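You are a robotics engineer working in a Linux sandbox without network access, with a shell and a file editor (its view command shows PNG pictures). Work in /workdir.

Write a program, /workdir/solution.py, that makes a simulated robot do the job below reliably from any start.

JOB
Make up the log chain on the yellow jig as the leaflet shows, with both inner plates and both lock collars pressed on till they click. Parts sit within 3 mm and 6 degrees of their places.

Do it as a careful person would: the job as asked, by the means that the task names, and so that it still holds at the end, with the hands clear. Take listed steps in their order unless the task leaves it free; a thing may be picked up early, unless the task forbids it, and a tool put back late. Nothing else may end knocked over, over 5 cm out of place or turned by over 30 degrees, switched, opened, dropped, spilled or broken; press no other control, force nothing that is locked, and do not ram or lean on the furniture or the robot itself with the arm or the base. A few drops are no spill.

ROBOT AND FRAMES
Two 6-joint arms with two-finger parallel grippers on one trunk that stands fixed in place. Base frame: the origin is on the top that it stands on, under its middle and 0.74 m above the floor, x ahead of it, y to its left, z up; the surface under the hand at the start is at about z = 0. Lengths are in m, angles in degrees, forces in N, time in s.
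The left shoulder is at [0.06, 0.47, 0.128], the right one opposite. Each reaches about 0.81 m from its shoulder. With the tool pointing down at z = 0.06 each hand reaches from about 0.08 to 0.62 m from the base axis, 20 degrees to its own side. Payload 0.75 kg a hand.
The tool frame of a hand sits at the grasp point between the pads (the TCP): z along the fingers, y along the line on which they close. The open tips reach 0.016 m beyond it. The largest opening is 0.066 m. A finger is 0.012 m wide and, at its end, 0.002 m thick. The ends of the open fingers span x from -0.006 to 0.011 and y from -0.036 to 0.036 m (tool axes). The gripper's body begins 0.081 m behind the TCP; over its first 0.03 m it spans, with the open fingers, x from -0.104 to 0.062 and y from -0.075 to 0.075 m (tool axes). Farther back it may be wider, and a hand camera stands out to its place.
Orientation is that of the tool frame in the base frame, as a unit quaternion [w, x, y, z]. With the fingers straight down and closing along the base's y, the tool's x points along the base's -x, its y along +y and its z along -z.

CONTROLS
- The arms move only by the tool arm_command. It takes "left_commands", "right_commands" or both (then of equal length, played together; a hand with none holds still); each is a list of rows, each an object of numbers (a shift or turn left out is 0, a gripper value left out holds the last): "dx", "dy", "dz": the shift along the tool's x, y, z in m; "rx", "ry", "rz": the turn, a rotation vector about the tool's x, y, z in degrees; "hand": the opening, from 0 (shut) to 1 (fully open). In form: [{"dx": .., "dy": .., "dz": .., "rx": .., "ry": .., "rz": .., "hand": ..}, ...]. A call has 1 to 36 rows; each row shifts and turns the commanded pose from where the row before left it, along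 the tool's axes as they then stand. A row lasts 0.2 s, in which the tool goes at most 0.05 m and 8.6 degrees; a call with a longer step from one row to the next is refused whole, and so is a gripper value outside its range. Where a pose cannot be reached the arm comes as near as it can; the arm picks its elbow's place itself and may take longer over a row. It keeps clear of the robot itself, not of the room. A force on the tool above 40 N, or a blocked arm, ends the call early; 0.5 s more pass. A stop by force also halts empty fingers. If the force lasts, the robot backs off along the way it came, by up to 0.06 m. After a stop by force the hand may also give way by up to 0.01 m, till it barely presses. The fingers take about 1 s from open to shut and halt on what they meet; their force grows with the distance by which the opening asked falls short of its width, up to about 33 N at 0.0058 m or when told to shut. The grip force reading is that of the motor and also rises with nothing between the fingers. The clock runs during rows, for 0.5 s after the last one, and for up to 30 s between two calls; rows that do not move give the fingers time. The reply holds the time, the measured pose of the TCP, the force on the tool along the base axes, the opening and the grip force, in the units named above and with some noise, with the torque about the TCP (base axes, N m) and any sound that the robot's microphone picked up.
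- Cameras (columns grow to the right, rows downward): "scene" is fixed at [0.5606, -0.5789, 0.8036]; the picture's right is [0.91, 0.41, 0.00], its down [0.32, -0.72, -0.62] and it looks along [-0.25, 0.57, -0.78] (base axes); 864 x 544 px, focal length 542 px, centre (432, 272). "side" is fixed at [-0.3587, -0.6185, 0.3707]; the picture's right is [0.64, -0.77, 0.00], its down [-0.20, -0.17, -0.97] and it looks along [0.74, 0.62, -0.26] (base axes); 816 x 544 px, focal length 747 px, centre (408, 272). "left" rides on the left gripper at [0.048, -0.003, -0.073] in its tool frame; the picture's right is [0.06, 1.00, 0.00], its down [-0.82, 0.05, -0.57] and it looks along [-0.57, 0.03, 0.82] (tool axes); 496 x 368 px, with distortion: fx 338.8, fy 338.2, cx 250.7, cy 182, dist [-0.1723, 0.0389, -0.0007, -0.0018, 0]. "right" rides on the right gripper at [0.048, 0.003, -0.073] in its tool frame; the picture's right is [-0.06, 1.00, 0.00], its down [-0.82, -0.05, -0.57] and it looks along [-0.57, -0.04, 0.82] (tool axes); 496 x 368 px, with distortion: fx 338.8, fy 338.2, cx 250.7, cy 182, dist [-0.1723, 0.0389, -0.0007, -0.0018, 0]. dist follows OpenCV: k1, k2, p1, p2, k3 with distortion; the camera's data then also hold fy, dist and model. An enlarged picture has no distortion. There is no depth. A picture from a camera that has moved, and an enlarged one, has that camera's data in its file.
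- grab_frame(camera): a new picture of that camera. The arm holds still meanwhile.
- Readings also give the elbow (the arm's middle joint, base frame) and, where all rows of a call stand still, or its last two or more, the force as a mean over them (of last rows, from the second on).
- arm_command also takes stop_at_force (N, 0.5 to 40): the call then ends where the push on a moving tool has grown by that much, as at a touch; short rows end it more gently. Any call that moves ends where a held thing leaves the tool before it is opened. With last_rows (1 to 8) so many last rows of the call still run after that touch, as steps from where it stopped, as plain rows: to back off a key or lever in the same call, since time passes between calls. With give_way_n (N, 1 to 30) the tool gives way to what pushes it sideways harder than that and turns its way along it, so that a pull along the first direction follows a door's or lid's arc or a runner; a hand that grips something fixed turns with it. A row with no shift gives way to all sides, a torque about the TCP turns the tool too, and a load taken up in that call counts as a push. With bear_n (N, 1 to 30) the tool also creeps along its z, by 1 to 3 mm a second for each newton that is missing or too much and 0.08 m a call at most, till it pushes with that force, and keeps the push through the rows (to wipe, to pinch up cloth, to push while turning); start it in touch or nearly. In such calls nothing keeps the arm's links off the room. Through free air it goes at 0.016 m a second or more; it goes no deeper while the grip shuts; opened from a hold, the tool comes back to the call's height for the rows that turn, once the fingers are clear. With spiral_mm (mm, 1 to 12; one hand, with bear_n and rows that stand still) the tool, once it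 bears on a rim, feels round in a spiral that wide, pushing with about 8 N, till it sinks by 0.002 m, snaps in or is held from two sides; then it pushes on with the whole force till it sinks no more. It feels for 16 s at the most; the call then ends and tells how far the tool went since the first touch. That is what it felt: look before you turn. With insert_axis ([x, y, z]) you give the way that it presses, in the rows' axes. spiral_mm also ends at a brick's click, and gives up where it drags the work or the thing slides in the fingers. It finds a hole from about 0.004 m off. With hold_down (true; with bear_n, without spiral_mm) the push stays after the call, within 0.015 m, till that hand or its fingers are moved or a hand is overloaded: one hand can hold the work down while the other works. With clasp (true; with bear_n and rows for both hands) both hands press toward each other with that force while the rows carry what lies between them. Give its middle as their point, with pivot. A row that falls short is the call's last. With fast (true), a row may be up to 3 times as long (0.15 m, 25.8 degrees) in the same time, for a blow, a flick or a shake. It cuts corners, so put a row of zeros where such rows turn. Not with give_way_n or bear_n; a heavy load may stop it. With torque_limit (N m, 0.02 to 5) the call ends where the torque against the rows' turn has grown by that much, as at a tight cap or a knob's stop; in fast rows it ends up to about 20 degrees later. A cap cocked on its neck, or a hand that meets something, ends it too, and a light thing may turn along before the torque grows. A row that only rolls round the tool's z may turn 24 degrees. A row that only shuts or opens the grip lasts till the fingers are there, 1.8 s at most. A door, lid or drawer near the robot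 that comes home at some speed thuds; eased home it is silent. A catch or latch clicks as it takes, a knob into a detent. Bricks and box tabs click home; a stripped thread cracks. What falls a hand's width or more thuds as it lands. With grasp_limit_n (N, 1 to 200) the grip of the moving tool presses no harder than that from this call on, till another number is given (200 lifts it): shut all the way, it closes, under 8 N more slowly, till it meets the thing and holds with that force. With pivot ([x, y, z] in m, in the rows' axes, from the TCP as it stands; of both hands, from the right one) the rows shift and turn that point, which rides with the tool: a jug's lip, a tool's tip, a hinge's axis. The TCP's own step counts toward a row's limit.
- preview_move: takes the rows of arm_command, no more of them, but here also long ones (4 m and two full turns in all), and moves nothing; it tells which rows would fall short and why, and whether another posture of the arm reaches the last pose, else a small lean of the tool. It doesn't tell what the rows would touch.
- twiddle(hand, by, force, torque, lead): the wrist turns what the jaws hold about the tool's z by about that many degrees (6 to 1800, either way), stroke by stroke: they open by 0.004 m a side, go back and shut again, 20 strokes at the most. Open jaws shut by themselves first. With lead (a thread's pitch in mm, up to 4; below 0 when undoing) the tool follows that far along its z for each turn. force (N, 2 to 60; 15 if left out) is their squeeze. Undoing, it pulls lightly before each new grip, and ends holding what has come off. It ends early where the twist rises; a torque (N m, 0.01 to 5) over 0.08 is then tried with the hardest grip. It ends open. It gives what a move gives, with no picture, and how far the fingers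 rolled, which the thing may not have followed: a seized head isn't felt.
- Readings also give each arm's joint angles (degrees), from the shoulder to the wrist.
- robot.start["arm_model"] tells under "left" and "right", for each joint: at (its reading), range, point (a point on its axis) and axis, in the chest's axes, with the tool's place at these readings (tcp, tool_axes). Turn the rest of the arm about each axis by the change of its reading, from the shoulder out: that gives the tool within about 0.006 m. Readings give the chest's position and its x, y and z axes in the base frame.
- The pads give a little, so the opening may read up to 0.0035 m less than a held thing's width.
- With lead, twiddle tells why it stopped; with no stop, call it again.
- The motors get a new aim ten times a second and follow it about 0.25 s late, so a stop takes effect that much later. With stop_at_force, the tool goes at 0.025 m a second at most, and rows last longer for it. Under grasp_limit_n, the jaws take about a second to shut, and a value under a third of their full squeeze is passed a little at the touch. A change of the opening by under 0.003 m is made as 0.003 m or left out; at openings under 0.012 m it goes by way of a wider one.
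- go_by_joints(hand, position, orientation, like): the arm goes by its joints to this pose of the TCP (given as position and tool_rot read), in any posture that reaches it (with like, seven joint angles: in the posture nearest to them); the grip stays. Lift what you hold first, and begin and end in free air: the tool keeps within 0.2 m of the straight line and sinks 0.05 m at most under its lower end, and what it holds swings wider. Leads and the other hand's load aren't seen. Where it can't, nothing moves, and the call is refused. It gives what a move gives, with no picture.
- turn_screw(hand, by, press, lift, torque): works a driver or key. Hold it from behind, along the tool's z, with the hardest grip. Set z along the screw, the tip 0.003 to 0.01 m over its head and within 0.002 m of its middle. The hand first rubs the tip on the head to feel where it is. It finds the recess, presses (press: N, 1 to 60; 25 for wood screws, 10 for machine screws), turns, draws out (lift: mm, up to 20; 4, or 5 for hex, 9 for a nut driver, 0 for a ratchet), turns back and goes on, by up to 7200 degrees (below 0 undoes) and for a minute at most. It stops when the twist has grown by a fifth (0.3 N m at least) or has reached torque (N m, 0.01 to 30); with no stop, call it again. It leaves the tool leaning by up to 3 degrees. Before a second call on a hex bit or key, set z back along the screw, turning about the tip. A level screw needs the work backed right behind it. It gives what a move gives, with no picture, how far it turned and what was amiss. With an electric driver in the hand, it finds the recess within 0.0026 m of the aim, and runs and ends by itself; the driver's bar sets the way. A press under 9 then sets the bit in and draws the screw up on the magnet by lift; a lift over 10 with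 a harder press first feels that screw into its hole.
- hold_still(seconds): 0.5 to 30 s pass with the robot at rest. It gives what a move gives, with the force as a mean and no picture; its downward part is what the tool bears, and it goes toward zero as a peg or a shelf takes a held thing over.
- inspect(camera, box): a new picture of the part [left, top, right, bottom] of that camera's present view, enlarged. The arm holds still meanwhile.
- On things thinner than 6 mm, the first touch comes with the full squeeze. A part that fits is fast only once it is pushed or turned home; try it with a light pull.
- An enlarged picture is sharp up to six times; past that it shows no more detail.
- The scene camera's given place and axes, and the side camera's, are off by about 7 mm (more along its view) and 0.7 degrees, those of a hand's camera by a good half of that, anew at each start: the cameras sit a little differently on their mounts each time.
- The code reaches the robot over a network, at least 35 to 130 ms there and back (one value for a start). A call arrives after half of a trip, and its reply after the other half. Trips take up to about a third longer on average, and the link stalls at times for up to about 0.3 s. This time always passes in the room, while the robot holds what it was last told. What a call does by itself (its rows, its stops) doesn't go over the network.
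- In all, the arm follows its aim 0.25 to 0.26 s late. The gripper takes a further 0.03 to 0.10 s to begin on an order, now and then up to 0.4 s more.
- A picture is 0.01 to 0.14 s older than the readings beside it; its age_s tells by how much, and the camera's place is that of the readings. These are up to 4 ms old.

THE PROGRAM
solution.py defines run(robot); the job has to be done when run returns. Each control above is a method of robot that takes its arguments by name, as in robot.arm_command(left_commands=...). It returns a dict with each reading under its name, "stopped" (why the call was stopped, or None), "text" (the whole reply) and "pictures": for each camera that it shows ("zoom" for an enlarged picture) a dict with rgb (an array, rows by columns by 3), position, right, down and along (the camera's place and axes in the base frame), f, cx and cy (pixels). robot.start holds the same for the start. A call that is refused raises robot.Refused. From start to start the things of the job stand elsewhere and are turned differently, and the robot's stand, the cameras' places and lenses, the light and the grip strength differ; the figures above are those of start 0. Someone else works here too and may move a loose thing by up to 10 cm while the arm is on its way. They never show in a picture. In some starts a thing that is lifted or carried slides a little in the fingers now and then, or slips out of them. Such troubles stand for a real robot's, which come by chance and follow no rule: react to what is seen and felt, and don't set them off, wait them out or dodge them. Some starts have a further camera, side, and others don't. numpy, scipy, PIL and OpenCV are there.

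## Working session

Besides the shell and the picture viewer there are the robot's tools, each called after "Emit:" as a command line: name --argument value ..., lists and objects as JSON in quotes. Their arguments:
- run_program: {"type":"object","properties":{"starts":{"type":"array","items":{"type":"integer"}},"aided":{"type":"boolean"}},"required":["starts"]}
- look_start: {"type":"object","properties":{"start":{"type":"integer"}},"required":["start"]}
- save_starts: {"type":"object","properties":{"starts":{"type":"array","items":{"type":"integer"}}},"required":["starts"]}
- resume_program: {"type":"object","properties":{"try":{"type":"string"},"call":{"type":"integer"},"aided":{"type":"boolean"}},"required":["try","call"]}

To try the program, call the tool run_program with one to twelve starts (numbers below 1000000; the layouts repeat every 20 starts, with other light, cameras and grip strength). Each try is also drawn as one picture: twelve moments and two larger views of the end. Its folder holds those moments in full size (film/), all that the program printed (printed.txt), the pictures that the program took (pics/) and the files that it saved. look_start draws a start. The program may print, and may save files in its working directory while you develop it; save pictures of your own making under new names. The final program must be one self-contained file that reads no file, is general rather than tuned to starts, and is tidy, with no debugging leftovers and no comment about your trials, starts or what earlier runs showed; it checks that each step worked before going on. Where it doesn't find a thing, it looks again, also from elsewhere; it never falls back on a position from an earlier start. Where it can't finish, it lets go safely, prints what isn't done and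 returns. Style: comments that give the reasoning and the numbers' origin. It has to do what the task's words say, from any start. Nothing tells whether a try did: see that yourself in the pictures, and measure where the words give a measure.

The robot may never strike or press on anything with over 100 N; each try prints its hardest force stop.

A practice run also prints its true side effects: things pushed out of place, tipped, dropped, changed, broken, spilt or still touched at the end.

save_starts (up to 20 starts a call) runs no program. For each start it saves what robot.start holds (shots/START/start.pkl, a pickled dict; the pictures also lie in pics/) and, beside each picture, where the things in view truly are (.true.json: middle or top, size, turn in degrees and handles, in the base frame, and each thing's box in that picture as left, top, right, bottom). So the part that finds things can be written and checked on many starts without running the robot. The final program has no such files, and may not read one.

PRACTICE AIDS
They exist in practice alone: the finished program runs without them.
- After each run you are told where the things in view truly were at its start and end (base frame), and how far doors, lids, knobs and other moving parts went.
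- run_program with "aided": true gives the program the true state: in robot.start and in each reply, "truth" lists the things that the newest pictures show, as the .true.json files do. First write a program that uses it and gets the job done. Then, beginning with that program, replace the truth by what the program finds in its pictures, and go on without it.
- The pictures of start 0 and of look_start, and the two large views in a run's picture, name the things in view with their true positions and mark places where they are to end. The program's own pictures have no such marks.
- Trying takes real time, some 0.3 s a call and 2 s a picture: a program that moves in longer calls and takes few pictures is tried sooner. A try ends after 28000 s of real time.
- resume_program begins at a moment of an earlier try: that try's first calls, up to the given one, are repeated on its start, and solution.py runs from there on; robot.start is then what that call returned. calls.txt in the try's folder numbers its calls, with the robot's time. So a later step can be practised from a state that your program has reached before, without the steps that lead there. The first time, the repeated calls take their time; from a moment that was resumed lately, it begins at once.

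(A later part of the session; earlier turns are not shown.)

```bash
cd /workdir && cat src/f_find.py src/g_bench.py
```

```text
class Thing(Body):
    """A part or fixture that pictures have shown."""

    def __init__(self, kind, at):
        super().__init__(kind.shape, at)
        self.kind = kind
        self.score, self.evidence = 0.0, 0.0     # of its best picture, and summed over all
        self.failed_grips, self.relays = [], 0

    @property
    def middle(self):
        return self.placed(self.kind.centre)

    def rating(self, view, scene):
        """From 0 to 1: how well a view bears it out, by edges and by tint."""
        support, visible = view.support(self, scene)
        return support * min(1, visible / 0.6) * min(1, self.tint_share([view], scene) / 0.5)

    def tint_share(self, views, scene):
        if not self.kind.tint:
            return 1.0
        tinted = []
        for view in views:
            face = self.placed(self.kind.face)
            seen = view.holds(view.project(face))
            for other in [*scene, *view.blinds]:
                seen &= other is self or ~other.hides(face, view.eye)
            tinted += list(view.tinted(view.colours(face), self.kind.tint)[seen])
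        return np.mean(tinted) if tinted else 0.0

    def align(self, view, scene):
        """Fit it to a view from a first guess that may be off by two steps of the search."""
        step = self.kind.step * view.f / np.linalg.norm(self.middle - view.eye)      # in pixels
        prior = sureness([4, 4, 3], [0.5, 0.5, 5]) if lean_of(self.pose) < DEG else sureness(4, 7)
        fit([view], scene, {self: prior}, [self], [reach for reach in (24, 12) if reach < 4 * step] + [7, 4, 3])

    def come_to_rest(self, view, scene):
        """Fit it closely: level on the table or a rail if the view bears that out, else leaning."""
        fit([view], scene, {self: sureness(3, 5)}, [self], (7, 4, 3))
        free, support = self.pose, view.support(self, scene)[0]
        height = min((0, RAIL_TOP), key=lambda z: abs(z - self.pose[2, 3]))
        if lean_of(free) < 12 * DEG and abs(height - self.pose[2, 3]) < 4:
            self.pose = levelled(free, height, view.eye)
            fit([view], scene, {self: level_sureness(2, 3)}, [self], (5, 3))
            if view.support(self, scene)[0] > support - 0.07:
                return
        self.pose = free
        # Distance is what one picture tells worst; the table tells it better.
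        if lowest([self]) < 3:
            ray = view.eye - self.middle
            self.pose = pose(-ray / ray[2] * lowest([self])) @ free


def find_yellow_bar(view, yaws):
    """Where a level bar of the jig's size covers the most yellow, or None."""
    corner, step = np.array([0, -450.0]), 3
    image, seen = view.from_above(corner, (200, 300), JIG_TOP, step)
    if not seen.any():
        return None
    yellow = np.log((image[..., :2].mean(axis=2) + 8) / (image[..., 2] + 8))
    # By this measure the jig is 0.3 to 0.5 yellower than the wood.
    yellow = (np.clip((yellow - np.median(yellow[seen]) - 0.17) / 0.1, -1, 1) * seen).astype(np.float32)
    best, found = 0.25, None
    for yaw in yaws:
        outline = carry(pose(rotation=Z * yaw), JIG.corners[:4])[:, 1::-1] / step + 50
        bar = cv2.fillConvexPoly(np.zeros((101, 101), np.float32), (outline * 16).astype(np.int32), 1, 8, 4)
        cover = cv2.filter2D(yellow, -1, bar, borderType=cv2.BORDER_CONSTANT) / bar.sum()
        if cover.max() > best:
            best, cell = cover.max(), np.unravel_index(cover.argmax(), cover.shape)
            found = pose([*(corner + step * np.array(cell)), 0], Z * yaw)
    return found


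def find_jig(view, known=None):
    """The jig's pose as this view has it, and the fit's information; None if it isn't seen.
    Its y axis points away from the robot."""
    yaws = heading(known[:3, 0]) + np.arange(-9, 10, 3) * DEG if known is not None else np.arange(-180, 0, 3) * DEG
    rough = find_yellow_bar(view, yaws)
    best, found = 0.55, None
    # A camera that isn't calibrated yet may be 5 % nearer or farther than it reads.
    for scale in (0, 0.05, -0.05) if rough is not None else ():
        jig = Body(JIG, pose((rough[:3, 3] - view.eye) * scale) @ rough)
        information = fit([view], [jig], {jig: sureness(20, 5)}, reaches=(20, 12, 6, 3))
        support, visible = view.support(jig, [])
        if support > best and visible > 0.35:
            best, found = support, (jig.pose, information)
        if best > 0.72:
            break
    return found


def find_fingers(view, starts):
    """The same for the fingers in their own hand's camera, trying from these shifts."""
    fingers = view.blinds.pop()
    assumed, best, found = fingers.pose, 0.55, None
    for shift in starts:
        fingers.pose = assumed @ pose(shift)
        information = fit([view], [fingers], {fingers: sureness(4, 0.5)}, reaches=(12, 6, 3))
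        support = view.support(fingers, [])[0]
        if support > best:
            best, found = support, (fingers.pose, information)
    fingers.pose = found[0] if found else assumed
    view.blinds.append(fingers)
    return found


def find_fixtures(kind, views, area, jig, scene):
    """The fixtures of a kind, as all the views together show them. The rails and the stand are
    screwed down square to the jig; a leaflet faces the robot, give or take 6 degrees."""
    yaws = range(84, 97, 2) if kind is LEAFLET else range(0, kind.period, 90)
    stances = [pose(rotation=Z * (heading(jig.pose[:3, 0]) + yaw * DEG)) for yaw in yaws]
    guesses = []
    for view in views:
        for at in Sweep(view, view.footprint(area, 120), kind.step, 1.6 * kind.shape.reach).candidates(kind, stances, 4):
            if all(np.abs(at - guess.pose).max() > 4 for guess in guesses):
                guesses.append(Thing(kind, at))
    for guess in guesses:
        near = [view for view in views if view.support(guess, [])[1] > 0.15]
        fit(near, [guess], {guess: level_sureness(6, 2)}, reaches=(12, 7, 4, 3))
        total, weight = 0, 0.15
        for view in near:
            # Far from the jig the views disagree by a mm or two, so each may shift it a little.
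            own = Body(kind.shape, guess.pose)
            fit([view], [own], {own: level_sureness(1.5, 0.4)}, reaches=(4, 3))
            support, visible = view.support(own, scene)
            visible *= min(1, 350 / np.linalg.norm(guess.middle - view.eye)) ** 3
            total, weight = total + support * visible, weight + visible
        guess.score = total / weight * guess.tint_share(near, scene) ** 2
    found = []
    for guess in sorted(guesses, key=lambda guess: -guess.score):
        if guess.score > 0.33 and all(apart(guess.middle, other.middle) > 1.4 * kind.radius for other in found):
            found.append(guess)
    return found[:kind.count]


def find_parts(view, area, known, scene):
    """The parts that a view shows in an area, best first. Those known already need less proof."""
    sweeps = {step: Sweep(view, area, step, 26 * step) for step in {kind.step for kind in PARTS}}
    guesses = {Thing(part.kind, part.pose): 0.1 for part in known}
    for kind in PARTS:
        guesses.update((Thing(kind, at), 0) for at in sweeps[kind.step].candidates(kind, kind.stances(), kind.count + 2))
    for body in scene:
        view.claim(body, scene)
    for guess in guesses:
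        guess.align(view, scene)
        guess.score = guess.rating(view, scene)
    found = []
    for guess in sorted(guesses, key=lambda guess: -guess.score):
        if guess.score > 0.3:
            guess.score = guess.rating(view, scene + found)
        # True parts mostly rate 0.6 to 0.9, chance fits under 0.47.
        if guess.score + guesses[guess] > 0.5:
            found.append(guess)
            view.claim(guess, scene + found)
    return found


class Bench:
    """The arms, and what their cameras and the fixed one have shown of the table."""

    PARKED = np.array([0, -5, 100, 0, 85, 0]) * DEG      # drawn in over the arm's own side
    # The calibration's views of the jig: the wrist's roll and the tool's lean. Together
    # they swing each joint far enough to tell its offset from the others'.
    TOUR = ((-60, (0, 0)), (-100, (-16, 0)), (-140, (0, 15)), (-60, (16, 0)), (-20, (0, -15)),
            (40, (-16, 0)), (90, (16, 0)), (140, (0, -15)), (120, (0, 15)))

    def __init__(self, robot):
        self.robot = robot
        self.arms = [Arm(robot, side) for side in ("left", "right")]
        self.jig, self.fixtures = None, []
        self.loose, self.chain = [], []          # parts that lie about, and parts in their places
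        self.area = np.array([[10, -480], [600, 480]], float)    # of the table, as far as the arms reach
        self.scene = View(robot.start["pictures"]["scene"], camera_pose(robot.start["pictures"]["scene"]))
        # Until the table has been surveyed, anything may stand on it up to 120 mm, and more far out.
        self.unknown = [Body(Shape().solid(np.vstack([raised(rectangle(-100, 900, -900, 900), z) for z in (0, 120)])), pose()),
                        Body(Shape().solid(np.vstack([raised(rectangle(x, 900, -900, 900), z)
                                                      for x, z in ((430, 0), (620, 270))])), pose())]

    def standing(self):
        """What stays where it is."""
        return [self.jig, *self.fixtures, *self.chain]

    def parts(self, kind):
        return [part for part in self.loose if part.kind is kind]

    def missing(self, kind):
        placed = self.chain + [arm.held for arm in self.arms if arm.held]
        return kind.count - sum(part.kind is kind for part in self.loose + placed)

    def room(self, but=()):
        """Everything on the table, with the robot's own pole and feet."""
        feet = np.array([carry(arm.foot, arm.linkage.shoulder) for arm in self.arms])
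        pole = feet.mean(axis=0) * (1, 1, 0) - X * self.arms[0].linkage.shoulder[0]
        own = [column(*pole[:2], 55, 700), *(column(x, y, *size) for x, y, _ in feet for size in ((75, 150), (105, 12)))]
        return Room([body for body in own + self.unknown + self.standing() + self.loose if body and body not in but])

    # ---- getting about

    def park(self, arm):
        if not arm.parked:
            arm.travel(self.PARKED, self.room(), OPENING)
            arm.parked = True

    def go(self, arm, q, gap=None):
        """Only one arm is out at a time."""
        for other in self.arms:
            if other is not arm:
                self.park(other)
        arm.travel(q, self.room(), gap)

    def visit(self, arm, point, distance, sight, cost):
        """Go to the cheapest free place from which the arm's camera sees a point; say whether there is one."""
        room = self.room()
        for q, _ in sorted(arm.stations(point, distance, sight), key=lambda station: cost(*station)):
            bodies = arm.bodies(q, OPENING)
            if lowest(bodies) > 30 and room.clearance(bodies) > 15:
                self.go(arm, q, OPENING)
                return True
        return False

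    def outlooks(self, arm):
        """Points that wide views are centred on to cover all that the arm reaches."""
        fan = [(450, angle) for angle in (-68, -45, -22, 2)] + [(270, angle) for angle in (0, -35, -70)]
        return [arm.linkage.shoulder * (1, 1, 0) + turn(Z * arm.outward * angle * DEG) @ X * radius for radius, angle in fan]

    def wide_view(self, arm, point, roll=0):
        if self.visit(arm, point, 330, 32, lambda q, lean: abs(q[5] / DEG - roll) + 2 * math.hypot(*lean)):
            return arm.look()

    def scene_view(self, points=None):
        """The fixed camera's picture, enlarged to take in these points; None if they are out of its view."""
        pixels = self.scene.project(points) if points is not None else np.array([(0, 0), self.scene.size])
        box = np.clip([pixels.min(axis=0), pixels.max(axis=0)], 0, self.scene.size).astype(int)
        if (box[1] - box[0]).min() > 50:
            picture = self.robot.inspect(camera="scene", box=box.ravel().tolist())["pictures"]["zoom"]
            return View(picture, self.scene.pose, self.scene.table)

    def tiles(self):
        """The table in eight areas, each of which the fixed camera enlarges about twice."""
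        xs, ys = np.linspace(*self.area[:, 0], 3), np.linspace(*self.area[:, 1], 5)
        return [np.array([[x0, y0], [x1, y1]]) for x0, x1 in zip(xs, xs[1:]) for y0, y1 in zip(ys, ys[1:])]

    def scan(self, tile):
        view = self.scene_view(np.vstack([raised(rectangle(*(tile + [[-30], [30]]).T.ravel()), z) for z in (0, 50)]))
        if view:
            self.examine(view, tile)

    # ---- the first look round

    def survey(self):
        for arm in self.arms:
            arm.regain_aim()
            arm.glide([arm.q, np.r_[arm.q[0], self.PARKED[1:5], arm.q[5] / 2], self.PARKED], OPENING)
            arm.parked = True
        self.locate_jig()
        views = []
        for arm in self.arms:
            self.calibrate(arm)
            views += filter(None, (self.wide_view(arm, point) for point in self.outlooks(arm)))
            self.park(arm)
        for kind in FIXTURES:
            for fixture in find_fixtures(kind, views, self.area + [[0, -300], [0, 300]], self.jig, self.standing()):
                self.fixtures.append(fixture)
                for view in views:
                    view.claim(fixture, self.standing())
        for tile in self.tiles():
            self.scan(tile)
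        for view in views:
            self.examine(view, view.footprint(self.area))
        self.unknown = []

    def locate_jig(self):
        """The jig anchors all poses, as the fixed camera sees it or, failing that, a hand's."""
        whole = self.scene_view()
        self.scene.table = whole.table_colour(self.area)
        rough = find_yellow_bar(whole, np.arange(-180, 0, 3) * DEG)
        view = rough is not None and self.scene_view(carry(rough, JIG.corners[:8] * (1.3, 3, 1)))
        if view and (found := find_jig(view)):
            self.jig = Body(JIG, levelled(found[0], 0, view.eye))
            fit([view], [self.jig], {view: sureness([7, 7, 12], 0.7), self.jig: level_sureness(50, 10)}, reaches=(10, 5, 3))
            self.scene.pose = view.pose
            return
        for arm in self.arms:
            for point in self.outlooks(arm):
                if (view := self.wide_view(arm, point)) and (found := find_jig(view)):
                    self.jig = Body(JIG, levelled(found[0], 0))
                    return
        raise Setback("the jig is not to be seen")

    def calibrate(self, arm):
        """Learn the arm's errors from views of its fingers and of the jig."""
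        point = self.jig.pose[:3, 3] + (0, 20 * arm.outward, JIG_TOP)
        for roll, wanted in self.TOUR * 2:
            jigs = sum(jig is not None for _, jig, *_ in arm.sightings)
            if jigs == len(self.TOUR):
                break
            if not self.visit(arm, point, 260, 19, lambda q, lean: abs(q[5] / DEG - roll * arm.outward) + 2 * math.dist(lean, wanted)):
                continue
            view = arm.look(self.jig.placed(JIG.corners[:8] * (1.1, 1.5, 1)) if jigs > 1 else None)
            if arm.table is None:
                arm.table = view.table_colour(self.area)
            # At first the camera may sit 5 mm from where it is said to.
            starts = itertools.product((-5, 0, 5), (-4, 0, 4), (0,)) if jigs == len(arm.sightings) else [(0, 0, 0)]
            if found := find_fingers(view, starts):
                arm.learn(view, *found)
            view.pose, view.blinds[0].pose = arm.tool(view.q) @ arm.mount, arm.tool(view.q)
            if found := find_jig(view, self.jig.pose):
                arm.learn(view, *found, self.jig)
        if jigs < 4:
            raise Setback(f"the {arm.side} hand's camera doesn't make out the jig")

    # ---- keeping track of the loose parts

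    def examine(self, view, area, close=False):
        """Bring the list of loose parts up to date with a view. A close one overrules all before it."""
        scene = self.standing()
        visible = {part: view.support(part, scene + self.loose)[1] for part in self.loose}
        found = find_parts(view, area, [part for part in self.loose if visible[part] > 0.3], scene)
        for part in found if close else ():
            part.come_to_rest(view, scene + found)
        for new in found:
            twins = [part for part in visible if part.kind is new.kind and apart(part.middle, new.middle) < 20]
            part = min(twins, key=lambda part: apart(part.middle, new.middle), default=new)
            if part is new:
                self.loose.append(new)
            elif close or new.score > part.score:
                part.pose, part.score = new.pose, new.score + close
            part.evidence += new.score - 0.4 + close
            visible.pop(part, None)
        # Absence tells only in a hand's camera; in the fixed one an arm may be in the way.
        for part in visible if view.blinds else ():
            if visible[part] > 0.7:
                part.evidence = min(part.evidence - 0.2, -1 if close else math.inf)
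        self.loose = sorted((part for part in self.loose if part.evidence > 0), key=lambda part: -part.evidence)
        for kind in PARTS:
            while self.missing(kind) < 0:
                self.loose.remove(self.parts(kind)[-1])

    def look_closely(self, arm, part, q):
        """See a part and its neighbours from near where the joint angles q would grip it."""
        if not self.visit(arm, part.middle, 190, 28, lambda other, lean: np.abs(other - q).sum() / DEG + math.hypot(*lean)):
            raise Setback(f"the {part.kind.name} can't be looked at")
        corners = box_round(part.middle, part.kind.radius + 40)
        view = arm.look(corners)
        self.examine(view, corners[[0, 3], :2], close=True)
        if part not in self.loose or part.score < 1:
            raise Setback(f"the {part.kind.name} isn't where it was")

    def search(self, kind, near):
        """Look for a missing part with all cameras, beginning near a point."""
        wanted = len(self.parts(kind)) + 1
        for arm in self.arms:
            self.park(arm)
        for tile in sorted(self.tiles(), key=lambda tile: apart(tile.mean(axis=0), near)):
            self.scan(tile)
            if len(self.parts(kind)) >= wanted:
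                return
        for roll, arm in itertools.product((60, -60), sorted(self.arms, key=lambda arm: -arm.outward * near[1])):
            for point in sorted(self.outlooks(arm), key=lambda point: apart(point, near)):
                if view := self.wide_view(arm, point, roll):
                    self.examine(view, view.footprint(self.area))
                if len(self.parts(kind)) >= wanted:
                    return
        raise Setback(f"no {kind.name} is to be seen")
```

```bash
cd /workdir && cat src/h_plan.py src/i_job.py
```

```text
class Slot:
    """A part's place in the chain. `seat` gives its pose from the parts below as they now lie.
    The heights are those from which it comes straight down (`entry`), where it meets its
    guide (`catch`) and where the fingertips land (`floor`). `play` is how far off it may meet the guide."""

    def __init__(self, kind, seat, entry, catch, play, floor=0.0, pressed=False):
        self.kind, self.seat, self.entry, self.catch = kind, seat, entry, catch
        self.play, self.floor, self.pressed = play, floor, pressed


def leaflet_steps(bench):
    """The slots of each step in turn, made once the step before is done."""
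    def on(body, x, z):
        return lambda: levelled(body.pose @ pose(X * x), z)

    def between_pin_and_peg(side):
        def seat():
            pin, peg = pin_link.placed(X * side * HALF_PITCH), bench.jig.placed(X * side * 3 * HALF_PITCH)
            return levelled(pose((pin + peg) / 2, Z * heading(side * (peg - pin))), PAD_TOP)
        return seat

    pins, bushes = JIG_TOP + PIN_TOP, PAD_TOP + BUSH_TOP
    yield [Slot(PIN_LINK, on(bench.jig, 0, JIG_TOP), PAD_TOP, PAD_TOP, 1.3, RIB_TOP)]
    pin_link = bench.chain[0]
    yield [Slot(BUSH_LINK, between_pin_and_peg(side), pins, pins, 2.0, PAD_TOP) for side in (-1, 1)]
    bush_links = bench.chain[1:3]
    yield [Slot(ROLLER, on(link, x, PAD_TOP + PLATE), pins, bushes, 2.4) for link in bush_links for x in ENDS]
    yield [Slot(INNER_PLATE, on(link, 0, bushes - PLATE), pins, bushes, 1.1, pressed=True) for link in bush_links]
    yield [Slot(SHIM, on(pin_link, x, bushes), pins, pins, 2.5, bushes) for x in ENDS]
    # The spur lies along its plate's y, and the chain's y points away from the robot.
    yield [Slot(SPUR_PLATE, on(pin_link, 0, bushes + SHIM_TOP), pins, pins, 1.9)]
    yield [Slot(COLLAR, on(pin_link, x, bushes + SHIM_TOP + PLATE), pins, pins, 2.5, pressed=True) for x in ENDS]


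# Plans are ranked by a cost; 1 is about as bad as the tool leaning 20 degrees.
Grip = namedtuple("Grip", "cost arm part hold tool gap")
Placing = namedtuple("Placing", "cost slot spin")
Spot = namedtuple("Spot", "cost tool")
RELAY = 3.5                              # the cost of laying a part down to take it anew
STEEPEST = 33 * DEG                      # beyond this lean the gripper's body nears the table
RELEASE = 7                              # mm by which the fingers open to let go


def posture_cost(arm, tool, rise):
    """What speaks against the arm holding this pose and coming down to it from so much higher."""
    if -tool[2, 2] < math.cos(STEEPEST):
        return math.inf
    low = arm.joints(tool)
    high = None if low is None else arm.joints(lifted(tool, rise))
    if high is None or abs(high[5] - low[5]) > 1:
        return math.inf
    stretch = max(0, 38 * DEG - min(low[2], high[2])) / (16 * DEG)
    return (lean_of(tool) / (20 * DEG)) ** 2 + stretch ** 2 + 0.03 * low[5] ** 2 + 0.1 * abs(low[3])


def crowding_cost(room, tool, gap, floor, heights=(0,)):
    """The fingers come within about 1 mm of where they are sent; 6 mm of room is plenty."""
    clearance = min(room.clearance(hand_at(lifted(tool, height), gap), 6, floor) for height in heights)
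    return (6 - clearance) ** 2 / 8 if clearance > 0.8 else math.inf


def grip_pose(part, hold, yaw, tilt, offset, depth):
    """The tool's pose for a hold: turned and tilted against the part, shifted along its
    side, and with the fingertips so deep under its top, as far as the table lets them."""
    rotation = turn(Z * yaw * DEG) @ DOWN @ turn(Y * tilt * DEG)
    # Tilted fingertips reach the deepest with one corner, so that is brought nearer the middle.
    aim = PINCH + X * (offset + np.clip(tilt / 12, -1, 1) * -2.5)
    tool = pose(hold.top, rotation) @ pose(-aim)
    tool = part.pose @ lifted(tool, hold.top[2] - depth - fingertip_height(tool, hold.width))
    return lifted(tool, max(0, -fingertip_height(tool, hold.width)))


def grip_choices(kind):
    """Ways to take a part, as arguments for grip_pose with the room left at each side, and their cost."""
    for hold in kind.holds:
        thin = hold.height < 6
        # Thin parts are held best with the tips below their underside; thick ones must be able to stand free.
        depths = {hold.height + 3: 0, hold.height: 0.3} if thin else {min(12, hold.height - 3): 0}
        for yaw, tilt, offset, depth, margin in itertools.product(
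                range(0, 360, 15 if hold.is_round else 180), (0, -10, 10, -20, 20, -30, 30, -45, 45, -60, 60),
                (0, -4, 4) if hold.is_round else (0,), depths, (5, 2.5)):
            cost = hold.cost + min(3, (tilt / (18 if thin else 30)) ** 2) + 0.3 * abs(offset) + depths[depth] + (margin < 5)
            yield cost, hold, (yaw, tilt, offset, depth), margin


def best_placing(arm, in_hand, width, slots, room):
    """The best slot, and turn in it, for a part that lies so in this hand; None if there is none."""
    options = []
    for slot in slots:
        seat = slot.seat()
        for spin in slot.kind.turns():
            tool = seat @ spin @ inverse(in_hand)
            options.append((posture_cost(arm, tool, slot.entry + 5 + RUN_UP - seat[2, 3]), slot, spin, tool))
    best = Placing(math.inf, None, None)
    for cost, slot, spin, tool in sorted(options, key=lambda option: option[0]):
        if cost >= best.cost:
            break
        tips = fingertip_height(tool, width)
        drop = max(0, slot.floor - tips)
        cost += (drop / 5) ** 2 + crowding_cost(room, lifted(tool, drop), width + RELEASE, tips + drop)
        if cost < best.cost:
            best = Placing(cost, slot, spin)
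    return best if best.slot else None


def best_grip(bench, arms, parts, slots, relay=RELAY, limit=20, but=()):
    """The cheapest way for one of the arms to take one of the parts, counting what it
    then costs to bring it into one of the slots; None if there is none under the limit."""
    rooms = {part: bench.room([part, *but]) for part in parts}
    pairs = [(arm, part) for arm in arms for part in parts if apart(part.middle, arm.linkage.shoulder) < 720]
    best, onward = Grip(limit, *[None] * 5), {}
    for choice_cost, hold, how, margin in sorted(grip_choices(parts[0].kind), key=lambda choice: choice[0]):
        if choice_cost >= best.cost:
            break
        for arm, part in pairs:
            tool, gap = grip_pose(part, hold, *how), hold.width + 2 * margin
            cost = choice_cost + posture_cost(arm, tool, 20 + RUN_UP)
            cost += 2 * sum(np.abs(six(inverse(failed) @ tool) / np.repeat((8, 0.35), 3)).max() < 1 for failed in part.failed_grips)
            if cost >= best.cost:
                continue
            in_hand = inverse(tool) @ part.pose
            key = (arm, part, hold, *in_hand[:3, 2 if hold.is_round and not part.kind.period else 0:].round(1).ravel())
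            if key not in onward:
                placing = best_placing(arm, in_hand, hold.width, slots, rooms[part])
                onward[key] = min(placing.cost if placing else math.inf, relay + part.relays)
            cost += onward[key]
            if cost < best.cost:
                cost += crowding_cost(rooms[part], tool, gap, fingertip_height(tool, hold.width), (0, 10))
            if cost < best.cost:
                best = Grip(cost, arm, part, hold, tool, gap)
    return best if best.arm else None


def strain(arm, point):
    """A rough cost of working at a point: an upright tool reaches 560 mm, and the waist has its limit."""
    way = point - arm.linkage.shoulder
    return (max(0, math.hypot(*way[:2]) - 520) / 40) ** 2 + max(0, -arm.outward * heading(way) - 70 * DEG) / (3 * DEG)


def laying_poses(arm, place):
    """Tool poses that lay the held part over a place, as level as the tool's lean allows, and their cost."""
    part = arm.held
    for yaw in range(0, 360, 20):
        level = pose(rotation=Z * yaw * DEG) @ inverse(arm.in_hand)
        lean = math.acos(np.clip(-level[2, 2], -1, 1))
        for rest in {max(0, lean - most * DEG) for most in (15, 31)}:
            tool = pose(rotation=unit(np.cross(Z, level[:3, 2])) * rest) @ level
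            bodies = [Body(part.shape, tool @ arm.in_hand), hand_at(tool, arm.gap)[0]]
            tool = pose(place - bodies[0].placed(part.kind.centre) * (1, 1, 0) - Z * lowest(bodies)) @ tool
            yield posture_cost(arm, tool, 40) + (rest / (20 * DEG)) ** 2, tool


def best_spot(bench, arm, slots, shun=None):
    """Where to lay the held part down so that it can be brought into one of the
    slots from there or, without slots, just out of the way of the part to shun."""
    room, part, here = bench.room(), arm.held, arm.tool()[:3, 3]
    takers = {taker: min(strain(taker, slot.seat()[:3, 3]) for slot in slots) for taker in bench.arms} if slots else {arm: 0}
    places = [np.array([x, y, 0.0]) for x in np.arange(120, 520, 12) for y in np.arange(-300, 400, 20)]
    guesses = [strain(arm, place) + min(strain(taker, place) + takers[taker] for taker in takers) + apart(place, here) / 400
               for place in places]
    best, tried = Spot(math.inf, None), 0
    for i in np.argsort(guesses):
        place = places[i]
        if tried >= 8 and best.tool is not None or tried > 60:
            break
        if np.linalg.norm(room.cloud[:, :2] - place[:2], axis=1).min() < 27 or shun and apart(place, shun.middle) < 120:
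            continue
        for cost, tool in sorted(laying_poses(arm, place), key=lambda option: option[0]):
            laid = Thing(part.kind, levelled(tool @ arm.in_hand, 0))
            if cost < best.cost and room.clearance([laid], 11) >= 11:
                cost += crowding_cost(room, tool, arm.gap + RELEASE + 3, 0) + apart(place, here) / 400
                if cost < best.cost:
                    tried += 1
                    if slots:
                        grip = best_grip(bench, bench.arms, [laid], slots, relay=8, limit=min(12, best.cost - cost))
                        cost += grip.cost if grip else math.inf
                    best = min(best, Spot(cost, tool), key=lambda spot: spot.cost)
                    break
    if best.tool is None:
        raise Setback("there is no free spot on the table")
    return best.tool


class Job:
    """Takes the parts one by one and fits them, looking before and after each move."""

    def __init__(self, bench):
        self.bench = bench
        self.last_seen = {}                  # by kind, where a part was that has gone missing

    def fill(self, slots):
        setbacks = 0
        while slots:
            count = len(slots)
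            try:
                self.advance(slots)
            except Setback as trouble:
                print(f"{slots[0].kind.name}: {trouble}")
                setbacks += 1
                if setbacks > 10:
                    raise
                self.recover()
            setbacks *= len(slots) == count

    def advance(self, slots):
        """Bring one part into its slot, or to where it can be taken better."""
        arm = next((arm for arm in self.bench.arms if arm.held), None) or self.fetch(slots)
        placing = best_placing(arm, arm.in_hand, arm.hold.width, slots, self.bench.room())
        if placing and placing.cost < RELAY + 1 + arm.held.relays:
            self.put(arm, placing.slot, placing.spin)
            slots.remove(placing.slot)
        else:
            self.lay_down(arm, best_spot(self.bench, arm, slots))

    def recover(self):
        for arm in self.bench.arms:
            if arm.parked:
                continue
            if arm.held and arm.gap < arm.hold.width - 5:
                self.last_seen[arm.held.kind], arm.held = arm.tool()[:3, 3], None
            height = 80 - lowest(arm.bodies())
            if height > 0:
                arm.rise(height)

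    # ---- taking

    def fetch(self, slots):
        bench, kind = self.bench, slots[0].kind
        if not bench.parts(kind):
            bench.search(kind, self.last_seen.get(kind, bench.jig.pose[:3, 3]))
        grip = best_grip(bench, bench.arms, bench.parts(kind), slots)
        if not grip:
            raise Setback("no grip is free")
        arm, part = grip.arm, grip.part
        self.last_seen[kind] = part.middle
        bench.look_closely(arm, part, arm.joints(grip.tool))
        grip = best_grip(bench, [arm], [part], slots)
        if not grip:
            raise Setback("no grip is free after all")
        self.pick(grip)
        return arm

    def clear_height(self, tool, gap, room):
        """From how high over a pose the hand has room for its run-up."""
        clearances = [room.clearance(hand_at(lifted(tool, height), gap), 11) for height in range(6, 90, 6)]
        return 12 + 6 * max((i for i, clearance in enumerate(clearances) if clearance < clearances[-1] - 1), default=0)

    def pick(self, grip):
        bench, (_, arm, part, hold, tool, gap) = self.bench, grip
        height = self.clear_height(tool, gap, bench.room())
        bench.go(arm, arm.reachable(lifted(tool, height + RUN_UP / 2)), gap)
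        arm.settle(lifted(tool, height), [PINCH], 0.9, tries=3)
        # A last look, between the open fingers: the part may have been moved meanwhile.
        view, planned, scene = arm.look(part.placed(part.shape.corners)), part.pose, bench.standing() + bench.loose
        fit([view], scene, {part: sureness([2, 2, 0.5], [0.5, 0.5, 2])}, [part], (16, 8, 4))
        if view.support(part, scene)[0] < 0.3:
            part.score = 0
            raise Setback("it isn't between the fingers")
        tool = pose(part.placed(hold.top) - carry(planned, hold.top)) @ tool
        if arm.miss(lifted(tool, height), [PINCH]) > 1.2:
            arm.settle(lifted(tool, height), [PINCH], 0.9, tries=3)
        part.failed_grips.append(tool)
        # On a thin part the tips are sent 1 mm deeper, to be sure that they touch what it lies on.
        short = arm.lower(lifted(tool, height), lifted(tool, -(hold.height < 6)))
        if short > 3:
            raise Setback(f"the fingers landed on something, {short:.0f} mm too high")
        arm.set_gap(0)
        if not -4.5 < arm.gap - hold.width < 1.5:
            width = arm.gap
            arm.set_gap(gap)
            raise Setback(f"the fingers closed to {width:.0f} mm")
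        in_hand = inverse(arm.tool()) @ part.pose
        arm.held, arm.hold, arm.in_hand = part, hold, pose(-Y * carry(in_hand, hold.top)[1]) @ in_hand
        bench.loose.remove(part)
        arm.rise(height + 6)
        self.check_hand(arm, arm.look(carry(arm.tool() @ arm.in_hand, part.shape.corners)))
        part.failed_grips.clear()

    def check_hand(self, arm, view):
        """Fit the held part, which may have slid in the fingers."""
        if arm.gap < arm.hold.width - 5:
            raise Setback("it slipped out of the fingers")
        tool = arm.tool(view.q)
        best, found = -1, None
        for shift in ((0, 0, 0), (2.5, 0, 0), (-2.5, 0, 0), (0, 0, 3), (5, 0, 0), (-5, 0, 0)):
            held = Body(arm.held.shape, tool @ pose(shift) @ arm.in_hand)
            fit([view], [held], {held: sureness(2, 3)}, reaches=(24, 12, 6, 4))
            support = view.support(held, [])[0]
            if support > best + 0.05:
                best, found = support, held
            if best > 0.55:
                break
        arm.in_hand = inverse(tool) @ found.pose
        view.blinds.append(found)
        return best

    # ---- putting

    def check_chain(self, view):
        """Fit the camera to the jig and the parts on it. Returns the pose that takes
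        the bench's coordinates to where the arm's readings have things here."""
        bench, read = self.bench, view.pose
        fit([view], [bench.jig, *bench.chain], {view: sureness(1.5, 0.25), **{part: level_sureness(0.5, 0.5) for part in bench.chain}},
            reaches=(16, 8, 4))
        return read @ inverse(view.pose)

    def sight(self, arm, slot, spin):
        """The tool's pose that seats the held part, from one picture of both."""
        seat = slot.seat()
        view = arm.look(np.vstack([carry(arm.tool() @ arm.in_hand, slot.kind.shape.corners),
                                   box_round(seat[:3, 3], slot.kind.radius + 22)]))
        self.check_hand(arm, view)
        return self.check_chain(view) @ slot.seat() @ spin @ inverse(arm.in_hand)

    def put(self, arm, slot, spin):
        bench, part = self.bench, arm.held
        goal, seat = slot.seat() @ spin @ inverse(arm.in_hand), slot.seat()[2, 3]
        wait, shaft = slot.catch + 3 - seat, slot.entry + 2 - slot.catch
        holes = [(x, 0, 0) for x in (ENDS if part.kind.period else (0,))]
        bench.go(arm, arm.reachable(lifted(goal, wait + shaft + RUN_UP / 2)))
        arm.settle(lifted(goal, wait + shaft), carry(arm.in_hand, holes), 1, tries=1)
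        goal = self.sight(arm, slot, spin)
        for attempt in range(6):
            aimed = goal
            arm.settle(lifted(aimed, wait), carry(arm.in_hand, holes), slot.play / 3, shaft=shaft)
            goal = self.sight(arm, slot, spin)
            if arm.miss(lifted(goal, wait), carry(arm.in_hand, holes)) < slot.play * (0.45 + 0.08 * attempt):
                break
        else:
            raise Setback("it can't be held over its place")
        aimed = lifted(aimed, goal[2, 3] - aimed[2, 3])
        drop = max(0, slot.floor - fingertip_height(aimed, arm.hold.width))
        short = arm.lower(lifted(aimed, wait), lifted(aimed, drop - 0.5))
        self.seat(arm, slot, aimed, short + drop)
        self.let_go(arm, slot.entry + 8)
        self.verify(arm, part, slot)

    def seat(self, arm, slot, aimed, short):
        if slot.pressed:
            self.press(arm, slot, aimed, short)
        elif short > max(4, slot.catch - slot.seat()[2, 3] - 3):
            raise Setback(f"it stops {short:.0f} mm over its seat")

    def press(self, arm, slot, aimed, short):
        raise NotImplementedError

    def let_go(self, arm, height):
        arm.set_gap(arm.hold.width + RELEASE)
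        arm.held = None
        arm.rise(max(15, height - fingertip_height(arm.tool(), arm.gap)))

    def verify(self, arm, part, slot):
        """See that the part lies in its slot, else put it down as loose."""
        bench, part.pose = self.bench, slot.seat()
        q = arm.q
        bench.chain.append(part)
        bench.visit(arm, part.middle, 190, 28, lambda other, lean: np.abs(other - q).sum() / DEG + math.hypot(*lean))
        view = arm.look(box_round(part.middle, part.kind.radius + 35))
        self.check_chain(view)
        level = part.pose
        fit([view], bench.standing(), {part: sureness([1, 1, 2], [3, 3, 2])}, [part], (12, 6, 4))
        self.verdict = view.support(part, bench.standing())[0], six(inverse(slot.seat()) @ part.pose)
        part.pose = level

    def lay_down(self, arm, tool):
        bench, part = self.bench, arm.held
        height = max(20, self.clear_height(tool, arm.gap + RELEASE, bench.room()))
        bench.go(arm, arm.reachable(lifted(tool, height + RUN_UP / 2)))
        arm.settle(lifted(tool, height), [PINCH], 1.5, tries=2)
        arm.lower(lifted(tool, height), lifted(tool, -0.5))
        part.pose = levelled(arm.tool() @ arm.in_hand, 0)
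        part.relays += 1
        self.let_go(arm, height)
        bench.loose.append(part)
```

```bash
cd /workdir && cat dev/harness.py dev/exp7.py dev/boot.py dev/tools.py dev/data.py tmp/t6.py; ls runs runs/015_start8 tmp
```

```text
import pickle,time,traceback
np.set_printoptions(precision=2,suppress=True,linewidth=200)
class Log:
    def __init__(s,robot):
        s.f=open('trace.txt','w'); s.r=robot; s.log=[]; s.start=robot.start; s.last=robot.start; s.add('start',{},robot.start); s.Refused=robot.Refused; s.notes=[]; s.truth=robot.start.get('truth')
    def add(s,name,k,r):
        q=dict(r); q['pictures']={c:dict(p,rgb=cv2.imencode('.png',p['rgb'])[1]) for c,p in r.get('pictures',{}).items() if name in('start','inspect','grab_frame')}
        s.log.append((name,k,q))
        if r.get('truth'): s.truth=r['truth']
    def note(s,*a): s.notes.append((len(s.log)-1,)+a)
    def say(s,*a): print(len(s.log)-1,'%.0fs'%s.last['clock'],*['%.2f'%x if isinstance(x,float) else x for x in a],file=s.f,flush=True)
    def __getattr__(s,name):
        def f(**k):
            r=getattr(s.r,name)(**k)
            s.add(name,k,r)
            if 'left_position' in r: s.last=r
            return r
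        return f
    def save(s): pickle.dump(s.log,open('log.pkl','wb'));pickle.dump(s.notes,open('notes.pkl','wb'))
def after(cls,name,hook):
    f=getattr(cls,name)
    def g(*a,**k):
        r=f(*a,**k);hook(r,*a,**k);return r
    setattr(cls,name,g)
after(Arm,'look',lambda v,a,*_:L.note('look',a.side,v.pose,a.tool(),a.gap))
after(Bench,'scene_view',lambda v,*_:v and L.note('scene',v.pose))
after(Bench,'calibrate',lambda r,b,a:(L.note('errors',a.side,a.errors,b.jig.pose,a.table,b.scene.table),L.say('calibrated',a.side,len(a.sightings),np.linalg.norm(a.misses(a.errors),axis=1).max())))
def before(cls,name,hook):
    f=getattr(cls,name)
    def g(*a,**k): hook(*a,**k);return f(*a,**k)
    setattr(cls,name,g)
def traced(name,hook):
    f=globals()[name]
    def g(*a,**k):
        t=time.process_time();r=f(*a,**k);hook(r,time.process_time()-t,*a,**k);return r
    globals()[name]=g
import inspect as _i,os,sys
def caller(): return _i.stack(0)[3].function
SHARED={id(o):n for n,o in enumerate([JIG,*PARTS,*FIXTURES,*[k.shape for k in PARTS+FIXTURES],*[h for k in PARTS for h in k.holds]])}
SHAREDL=[JIG,*PARTS,*FIXTURES,*[k.shape for k in PARTS+FIXTURES],*[h for k in PARTS for h in k.holds]]
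class Pk(pickle.Pickler):
    def persistent_id(s,o):
        if isinstance(o,Log): return 'L'
        if id(o) in SHARED: return SHARED[id(o)]
        if isinstance(o,type) and o.__name__ in globals() and globals()[o.__name__] is o: return 'c'+o.__name__
class Up(pickle.Unpickler):
    def persistent_load(s,i): return L if i=='L' else globals()[i[1:]] if isinstance(i,str) else SHAREDL[i]
def snapshot(bench):
    for a in bench.arms: a.reply={k:v for k,v in a.reply.items() if k!='pictures'}
    bench.scene.gx=bench.scene.gy=None;bench.scene.rgb=None
    Pk(open('state_%d.pkl'%(len(L.log)-1),'wb')).dump(bench)
before(Job,'advance',lambda j,s:(snapshot(j.bench),L.say('=== advance',s[0].kind.name,len(s))))
traced('best_grip',lambda r,t,b,arms,parts,*a,**k:caller()=='best_spot' or L.say('grip',*((r.cost,r.arm.side,r.part.middle.round(),'lean',round(lean_of(r.tool)/DEG),'partlean',round(lean_of(r.part.pose)/DEG),'gap',r.gap,'tips',fingertip_height(r.tool,r.hold.width),'q',(r.arm.joints(r.tool)/DEG).round()) if r else (None,)),'cpu',t))
traced('best_placing',lambda r,t,*a,**k:caller()=='best_grip' or L.say('placing',r and (round(r.cost,2),r.slot.seat()[:3,3].round())))
traced('best_spot',lambda r,t,*a,**k:L.say('spot',r[:3,3].round(),round(lean_of(r)/DEG),'cpu',t))
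after(Arm,'settle',lambda r,a,*x,**k:L.say(' settle',r))
after(Arm,'lower',lambda r,a,s,g,*x,**k:L.say(' lower short',r,'miss',a.miss(g,[PINCH]),'F',a.force))
after(Arm,'set_gap',lambda r,a,g:L.say(' gap',g,'->',a.gap,a.squeeze))
after(Job,'check_hand',lambda r,j,a,v:(L.say(' in hand',r,a.in_hand[:3,3],a.in_hand[:3,2]/DEG,'gap',a.gap),L.note('held',a.held.kind.name,a.in_hand)))
after(Job,'check_chain',lambda r,j,v:(L.say(' chain',v.support(j.bench.jig,j.bench.chain)[0],np.array([v.support(p,j.bench.chain)[0] for p in j.bench.chain[-3:]]),'drift',carry(r,j.bench.jig.pose[:3,3]+Z*50)-j.bench.jig.pose[:3,3]-Z*50,turn_of(r)/DEG),L.note('chain',v.pose,[(p.kind.name,p.pose) for p in j.bench.chain])))
def _sight(r,j,a,slot,spin):
    P=carry(a.in_hand,[(x,0,0) for x in (ENDS if slot.kind.period else (0,))]);L.say(' sight off',(carry(a.tool(),P)-carry(r,P)).ravel())
after(Job,'sight',_sight)
after(Job,'verify',lambda r,j,a,p,s:L.say(' verify',j.verdict[0],j.verdict[1][:3],j.verdict[1][3:]/DEG))
after(Bench,'examine',lambda r,b,v,area,close=False:(L.note('loose',[(p.kind.name,p.pose,p.score,p.evidence) for p in b.loose]),close and L.say(' close',[(p.kind.name[:6],round(p.score-1,2),*p.middle.round(1).tolist(),round(lean_of(p.pose)/DEG)) for p in b.loose if np.all((p.middle[:2]>area[0])&(p.middle[:2]<area[1]))])))
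before(Job,'recover',lambda j:L.say('!!! setback',sys.exc_info()[1]))
def _add(r,s,name,k,rep):
    t=rep.get('text','')
    if any(w in t for w in('click','thud','crack','sound','hear')) or rep.get('stopped'): s.say('  ##',rep.get('stopped'),[l for l in t.split('\n') if any(w in l for w in('click','thud','crack','sound','hear'))])
after(Log,'add',_add)
def run(robot):
    global L
    L=Log(robot);t=time.time();c=time.process_time()
    try: main(L)
    finally: L.save();print('real %.0f cpu %.0f'%(time.time()-t,time.process_time()-c))
def main(L):
    B=Bench(L);B.survey();J=Job(B)
    for slots in leaflet_steps(B): J.fill(slots)
def press(self,arm,slot,aimed,short):
    snapshot(self.bench);L.say('PRESS',short)
    for d in range(2,34,3):
        arm.run_through([lifted(aimed,-d)]);L.say('   push',d,'at',arm.tool()[:3,3]-aimed[:3,3],'F',arm.force,'lag',(arm.aim-arm.q)/DEG)
        if 'click' in arm.reply['text']: L.say(arm.reply['text']);break
    arm.run_through([lifted(aimed,-d/2),aimed])
Job.press=press
import glob as _g
for _f in sorted(_g.glob('/workdir/src/*.py')): exec(open(_f).read())
exec(open('/workdir/dev/tools.py').read())
import pickle,glob,os,sys
np.set_printoptions(precision=2,suppress=True,linewidth=200)
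def load(run):
    log=pickle.load(open(run+'/log.pkl','rb'))
    for n,k,r in log:
        for p in r.get('pictures',{}).values():
            if 'rgb' in p and p['rgb'].ndim!=3: p['rgb']=cv2.imdecode(p['rgb'],1)
    return log
def given(p): return pose(np.array(p['position'])*1000,nearest_rotation(np.c_[p['right'],p['down'],p['along']]))
def overlay(v,scene,s=1,spacing=4,text=''):
    im=cv2.resize(v.rgb,None,fx=s,fy=s,interpolation=cv2.INTER_CUBIC).copy()
    for b in list(scene):
        _,px,nn,_=v.visible_edges(b,scene,spacing)
        if not len(px): continue
        wh,w=v.edge_candidates(px,nn,3); g=np.max(w*np.exp(-.5*(wh/.9)**2),axis=1)
        for p,x in zip((px+.5)*s-.5,g): cv2.circle(im,(int(p[0]*16),int(p[1]*16)),int(10+3*s),(0,255,0) if x>.4 else (255,0,0),-1,16,4)
    cv2.putText(im,text,(3,14),0,.45,(255,255,0),1,16)
    return im
def sheet(ims,out,cols=4,scale=1):
    ims=[cv2.resize(i,None,fx=scale,fy=scale,interpolation=cv2.INTER_AREA) if scale!=1 else i for i in ims]
    h=max(i.shape[0] for i in ims);w=max(i.shape[1] for i in ims);rows=-(-len(ims)//cols)
    M=np.zeros((h*rows,w*cols,3),np.uint8)
    for k,i in enumerate(ims): M[h*(k//cols):h*(k//cols)+i.shape[0],w*(k%cols):w*(k%cols)+i.shape[1]]=i
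    cv2.imwrite(out,M[...,::-1])
def rectify(v,z,x0,x1,y0,y1,res):
    xs=np.arange(x1,x0,-res);ys=np.arange(y1,y0,-res)
    P=np.stack(np.broadcast_arrays(xs[:,None],ys[None],z),-1)
    return cv2.remap(v.rgb,v.project(P).astype(np.float32),None,cv2.INTER_CUBIC)
def runs13(): return sorted(glob.glob('/workdir/runs/01[23]_start*'),key=lambda r:int(r.split('start')[1]))
def open_run(run):
    log=load(run);notes=pickle.load(open(run+'/notes.pkl','rb'))
    class R: start=log[0][2]
    arms={}
    for n in notes:
        if n[1]=='errors':
            a=Arm(R,n[2]);a.adopt(n[3]);arms[n[2]]=a;jig=n[4]
    return log,notes,arms,jig
def hand_view(log,a,i,q):
    v=View(log[i][2]['pictures']['zoom'],a.tool(q)@a.mount);v.q=q;v.blinds=[Body(finger_shape(66),a.tool(q))];return v
def true_jig(truth):
    t=[t for t in truth if t['name']=='sanding arbor'][0]
    return pose([t['centre'][0]*1000+50,t['centre'][1]*1000+400,0],-Z*90*DEG)
def true_body(t):
    c=np.array(t['centre'])*1000;S=SHAPES[t['name']];mid=(S.corners.min(0)+S.corners.max(0))/2
    b=Body(S,pose(c,Z*t['yaw']*DEG)@pose(-mid));b.name=t['name'];b.tilt=t['tilt']
    if t['tilt']==0: b.pose[2,3]=t['foot_top_z'][0]*1000
    return b
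def all_truth(log,notes):
    seen={}
    for t in log[0][2]['truth']+sum([n[2] for n in notes if n[1]=='scene'],[]): seen[t['name'],round(t['centre'][0]*1000),round(t['centre'][1]*1000)]=t
    return list(seen.values())
def true_jig(truth):
    t=[t for t in truth if t['name']=='sanding arbor'][0]
    return pose([t['centre'][0]*1000+50,t['centre'][1]*1000+405,0],-Z*90*DEG)
def scene_views(log,notes):
    return [View(p,camera_pose(p)) for p in [log[n[0]][2]['pictures']['zoom'] for n in notes if n[1]=='scene']]
NAME={'pin link':PIN_LINK,'bush link':BUSH_LINK,'chain roller':ROLLER,'inner plate':INNER_PLATE,'brass shim':SHIM,'spur plate':SPUR_PLATE,'lock collar':COLLAR}
SHAPES={k:v.shape for k,v in NAME.items()}
def middle(kind,T): return carry(T,(kind.shape.corners.min(0)+kind.shape.corners.max(0))/2)
def open2(run):
    log=load(run);notes=pickle.load(open(run+'/notes.pkl','rb'));tab={n[2]:n[5] for n in notes if n[1]=='errors'};V={}
    st=[n[6] for n in notes if n[1]=='errors']
    for n in notes:
        if n[1]=='look':
            v=View(log[n[0]][2]['pictures']['zoom'],n[3],tab.get(n[2]));v.blinds=[Body(finger_shape(round(n[5],1)),n[4])];v.side=n[2];V[n[0]]=v
        if n[1]=='scene':
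            v=View(log[n[0]][2]['pictures']['zoom'],n[2],st[0] if st else None);v.side='scene';V[n[0]]=v
    jig=[Body(JIG,n[4]) for n in notes if n[1]=='errors']
    return log,notes,V,jig[0] if jig else None
def survey_views(notes,V):
    out=[]
    for n in notes:
        if n[1]=='errors': out+=[V[i] for i in V if n[0]<i<=n[0]+15 and V[i].side==n[2]][:7]
    return out
exec(open('/workdir/dev/boot.py').read());exec(open('dev/data.py').read());import time
run=sys.argv[1]
log=load(run)
class R: start=log[0][2]
A={s:Arm(R,s) for s in('left','right')};cmd={}
for i,(n,k,r) in enumerate(log[:int(sys.argv[3])]):
    if n=='go_by_joints':
        cmd[k['hand']]=pose(np.array(k['position'])*1000,quaternion_matrix(k['orientation']))
    if n=='arm_command':
        s='left' if 'left_commands' in k else 'right';a=A[s]
        for row in k[s+'_commands']: cmd[s]=cmd[s]@pose([row.get(x,0)*1000 for x in('dx','dy','dz')],[row.get(x,0)*DEG for x in('rx','ry','rz')])
        a.take(r);aim=a.linkage.solve(cmd[s],a.q)
        if i>=int(sys.argv[2]): print(i,len(k[s+'_commands']),'pos',a.linkage.tool(a.q)[:3,3].round(1),'q',(a.q/DEG).round(2),'lag-sag',((aim-a.q-a.sag(a.q))/DEG).round(2))
runs:
002_start8
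003_start8
004_start8
005_start1
005_start7
005_start8
006_start7
007_start7
008_start7
009_start7
010_start8
011_start8
012_start8
013_start10
013_start11
013_start12
013_start14
013_start15
013_start17
013_start18
013_start19
013_start3
013_start4
013_start5
013_start7
014_start10
014_start17
014_start19
014_start3
015_start19
015_start8

runs/015_start8:
calls.txt
film
film.png
log.pkl
notes.pkl
pics
printed.txt
solution.py
state_106.pkl
state_126.pkl
state_138.pkl
state_150.pkl
state_169.pkl
state_176.pkl
state_244.pkl
state_312.pkl
state_380.pkl
state_448.pkl
state_80.pkl
trace.txt

tmp:
a.png
an1.py
b.png
c.png
f.py
items.pkl
j.py
j2.py
jig0.pkl
jig1.pkl
jig2.pkl
k1.py
k2.py
k3.py
k4.py
k5.py
m.py
mont.py
o.png
o0.png
o1.png
rows0.pkl
rows1.pkl
sc0.png
sc1.png
sc2.png
sc3.png
sc4.png
scene_true.pkl
t.py
t1.py
t2.py
t3.py
t4.py
t5.py
t6.py
```

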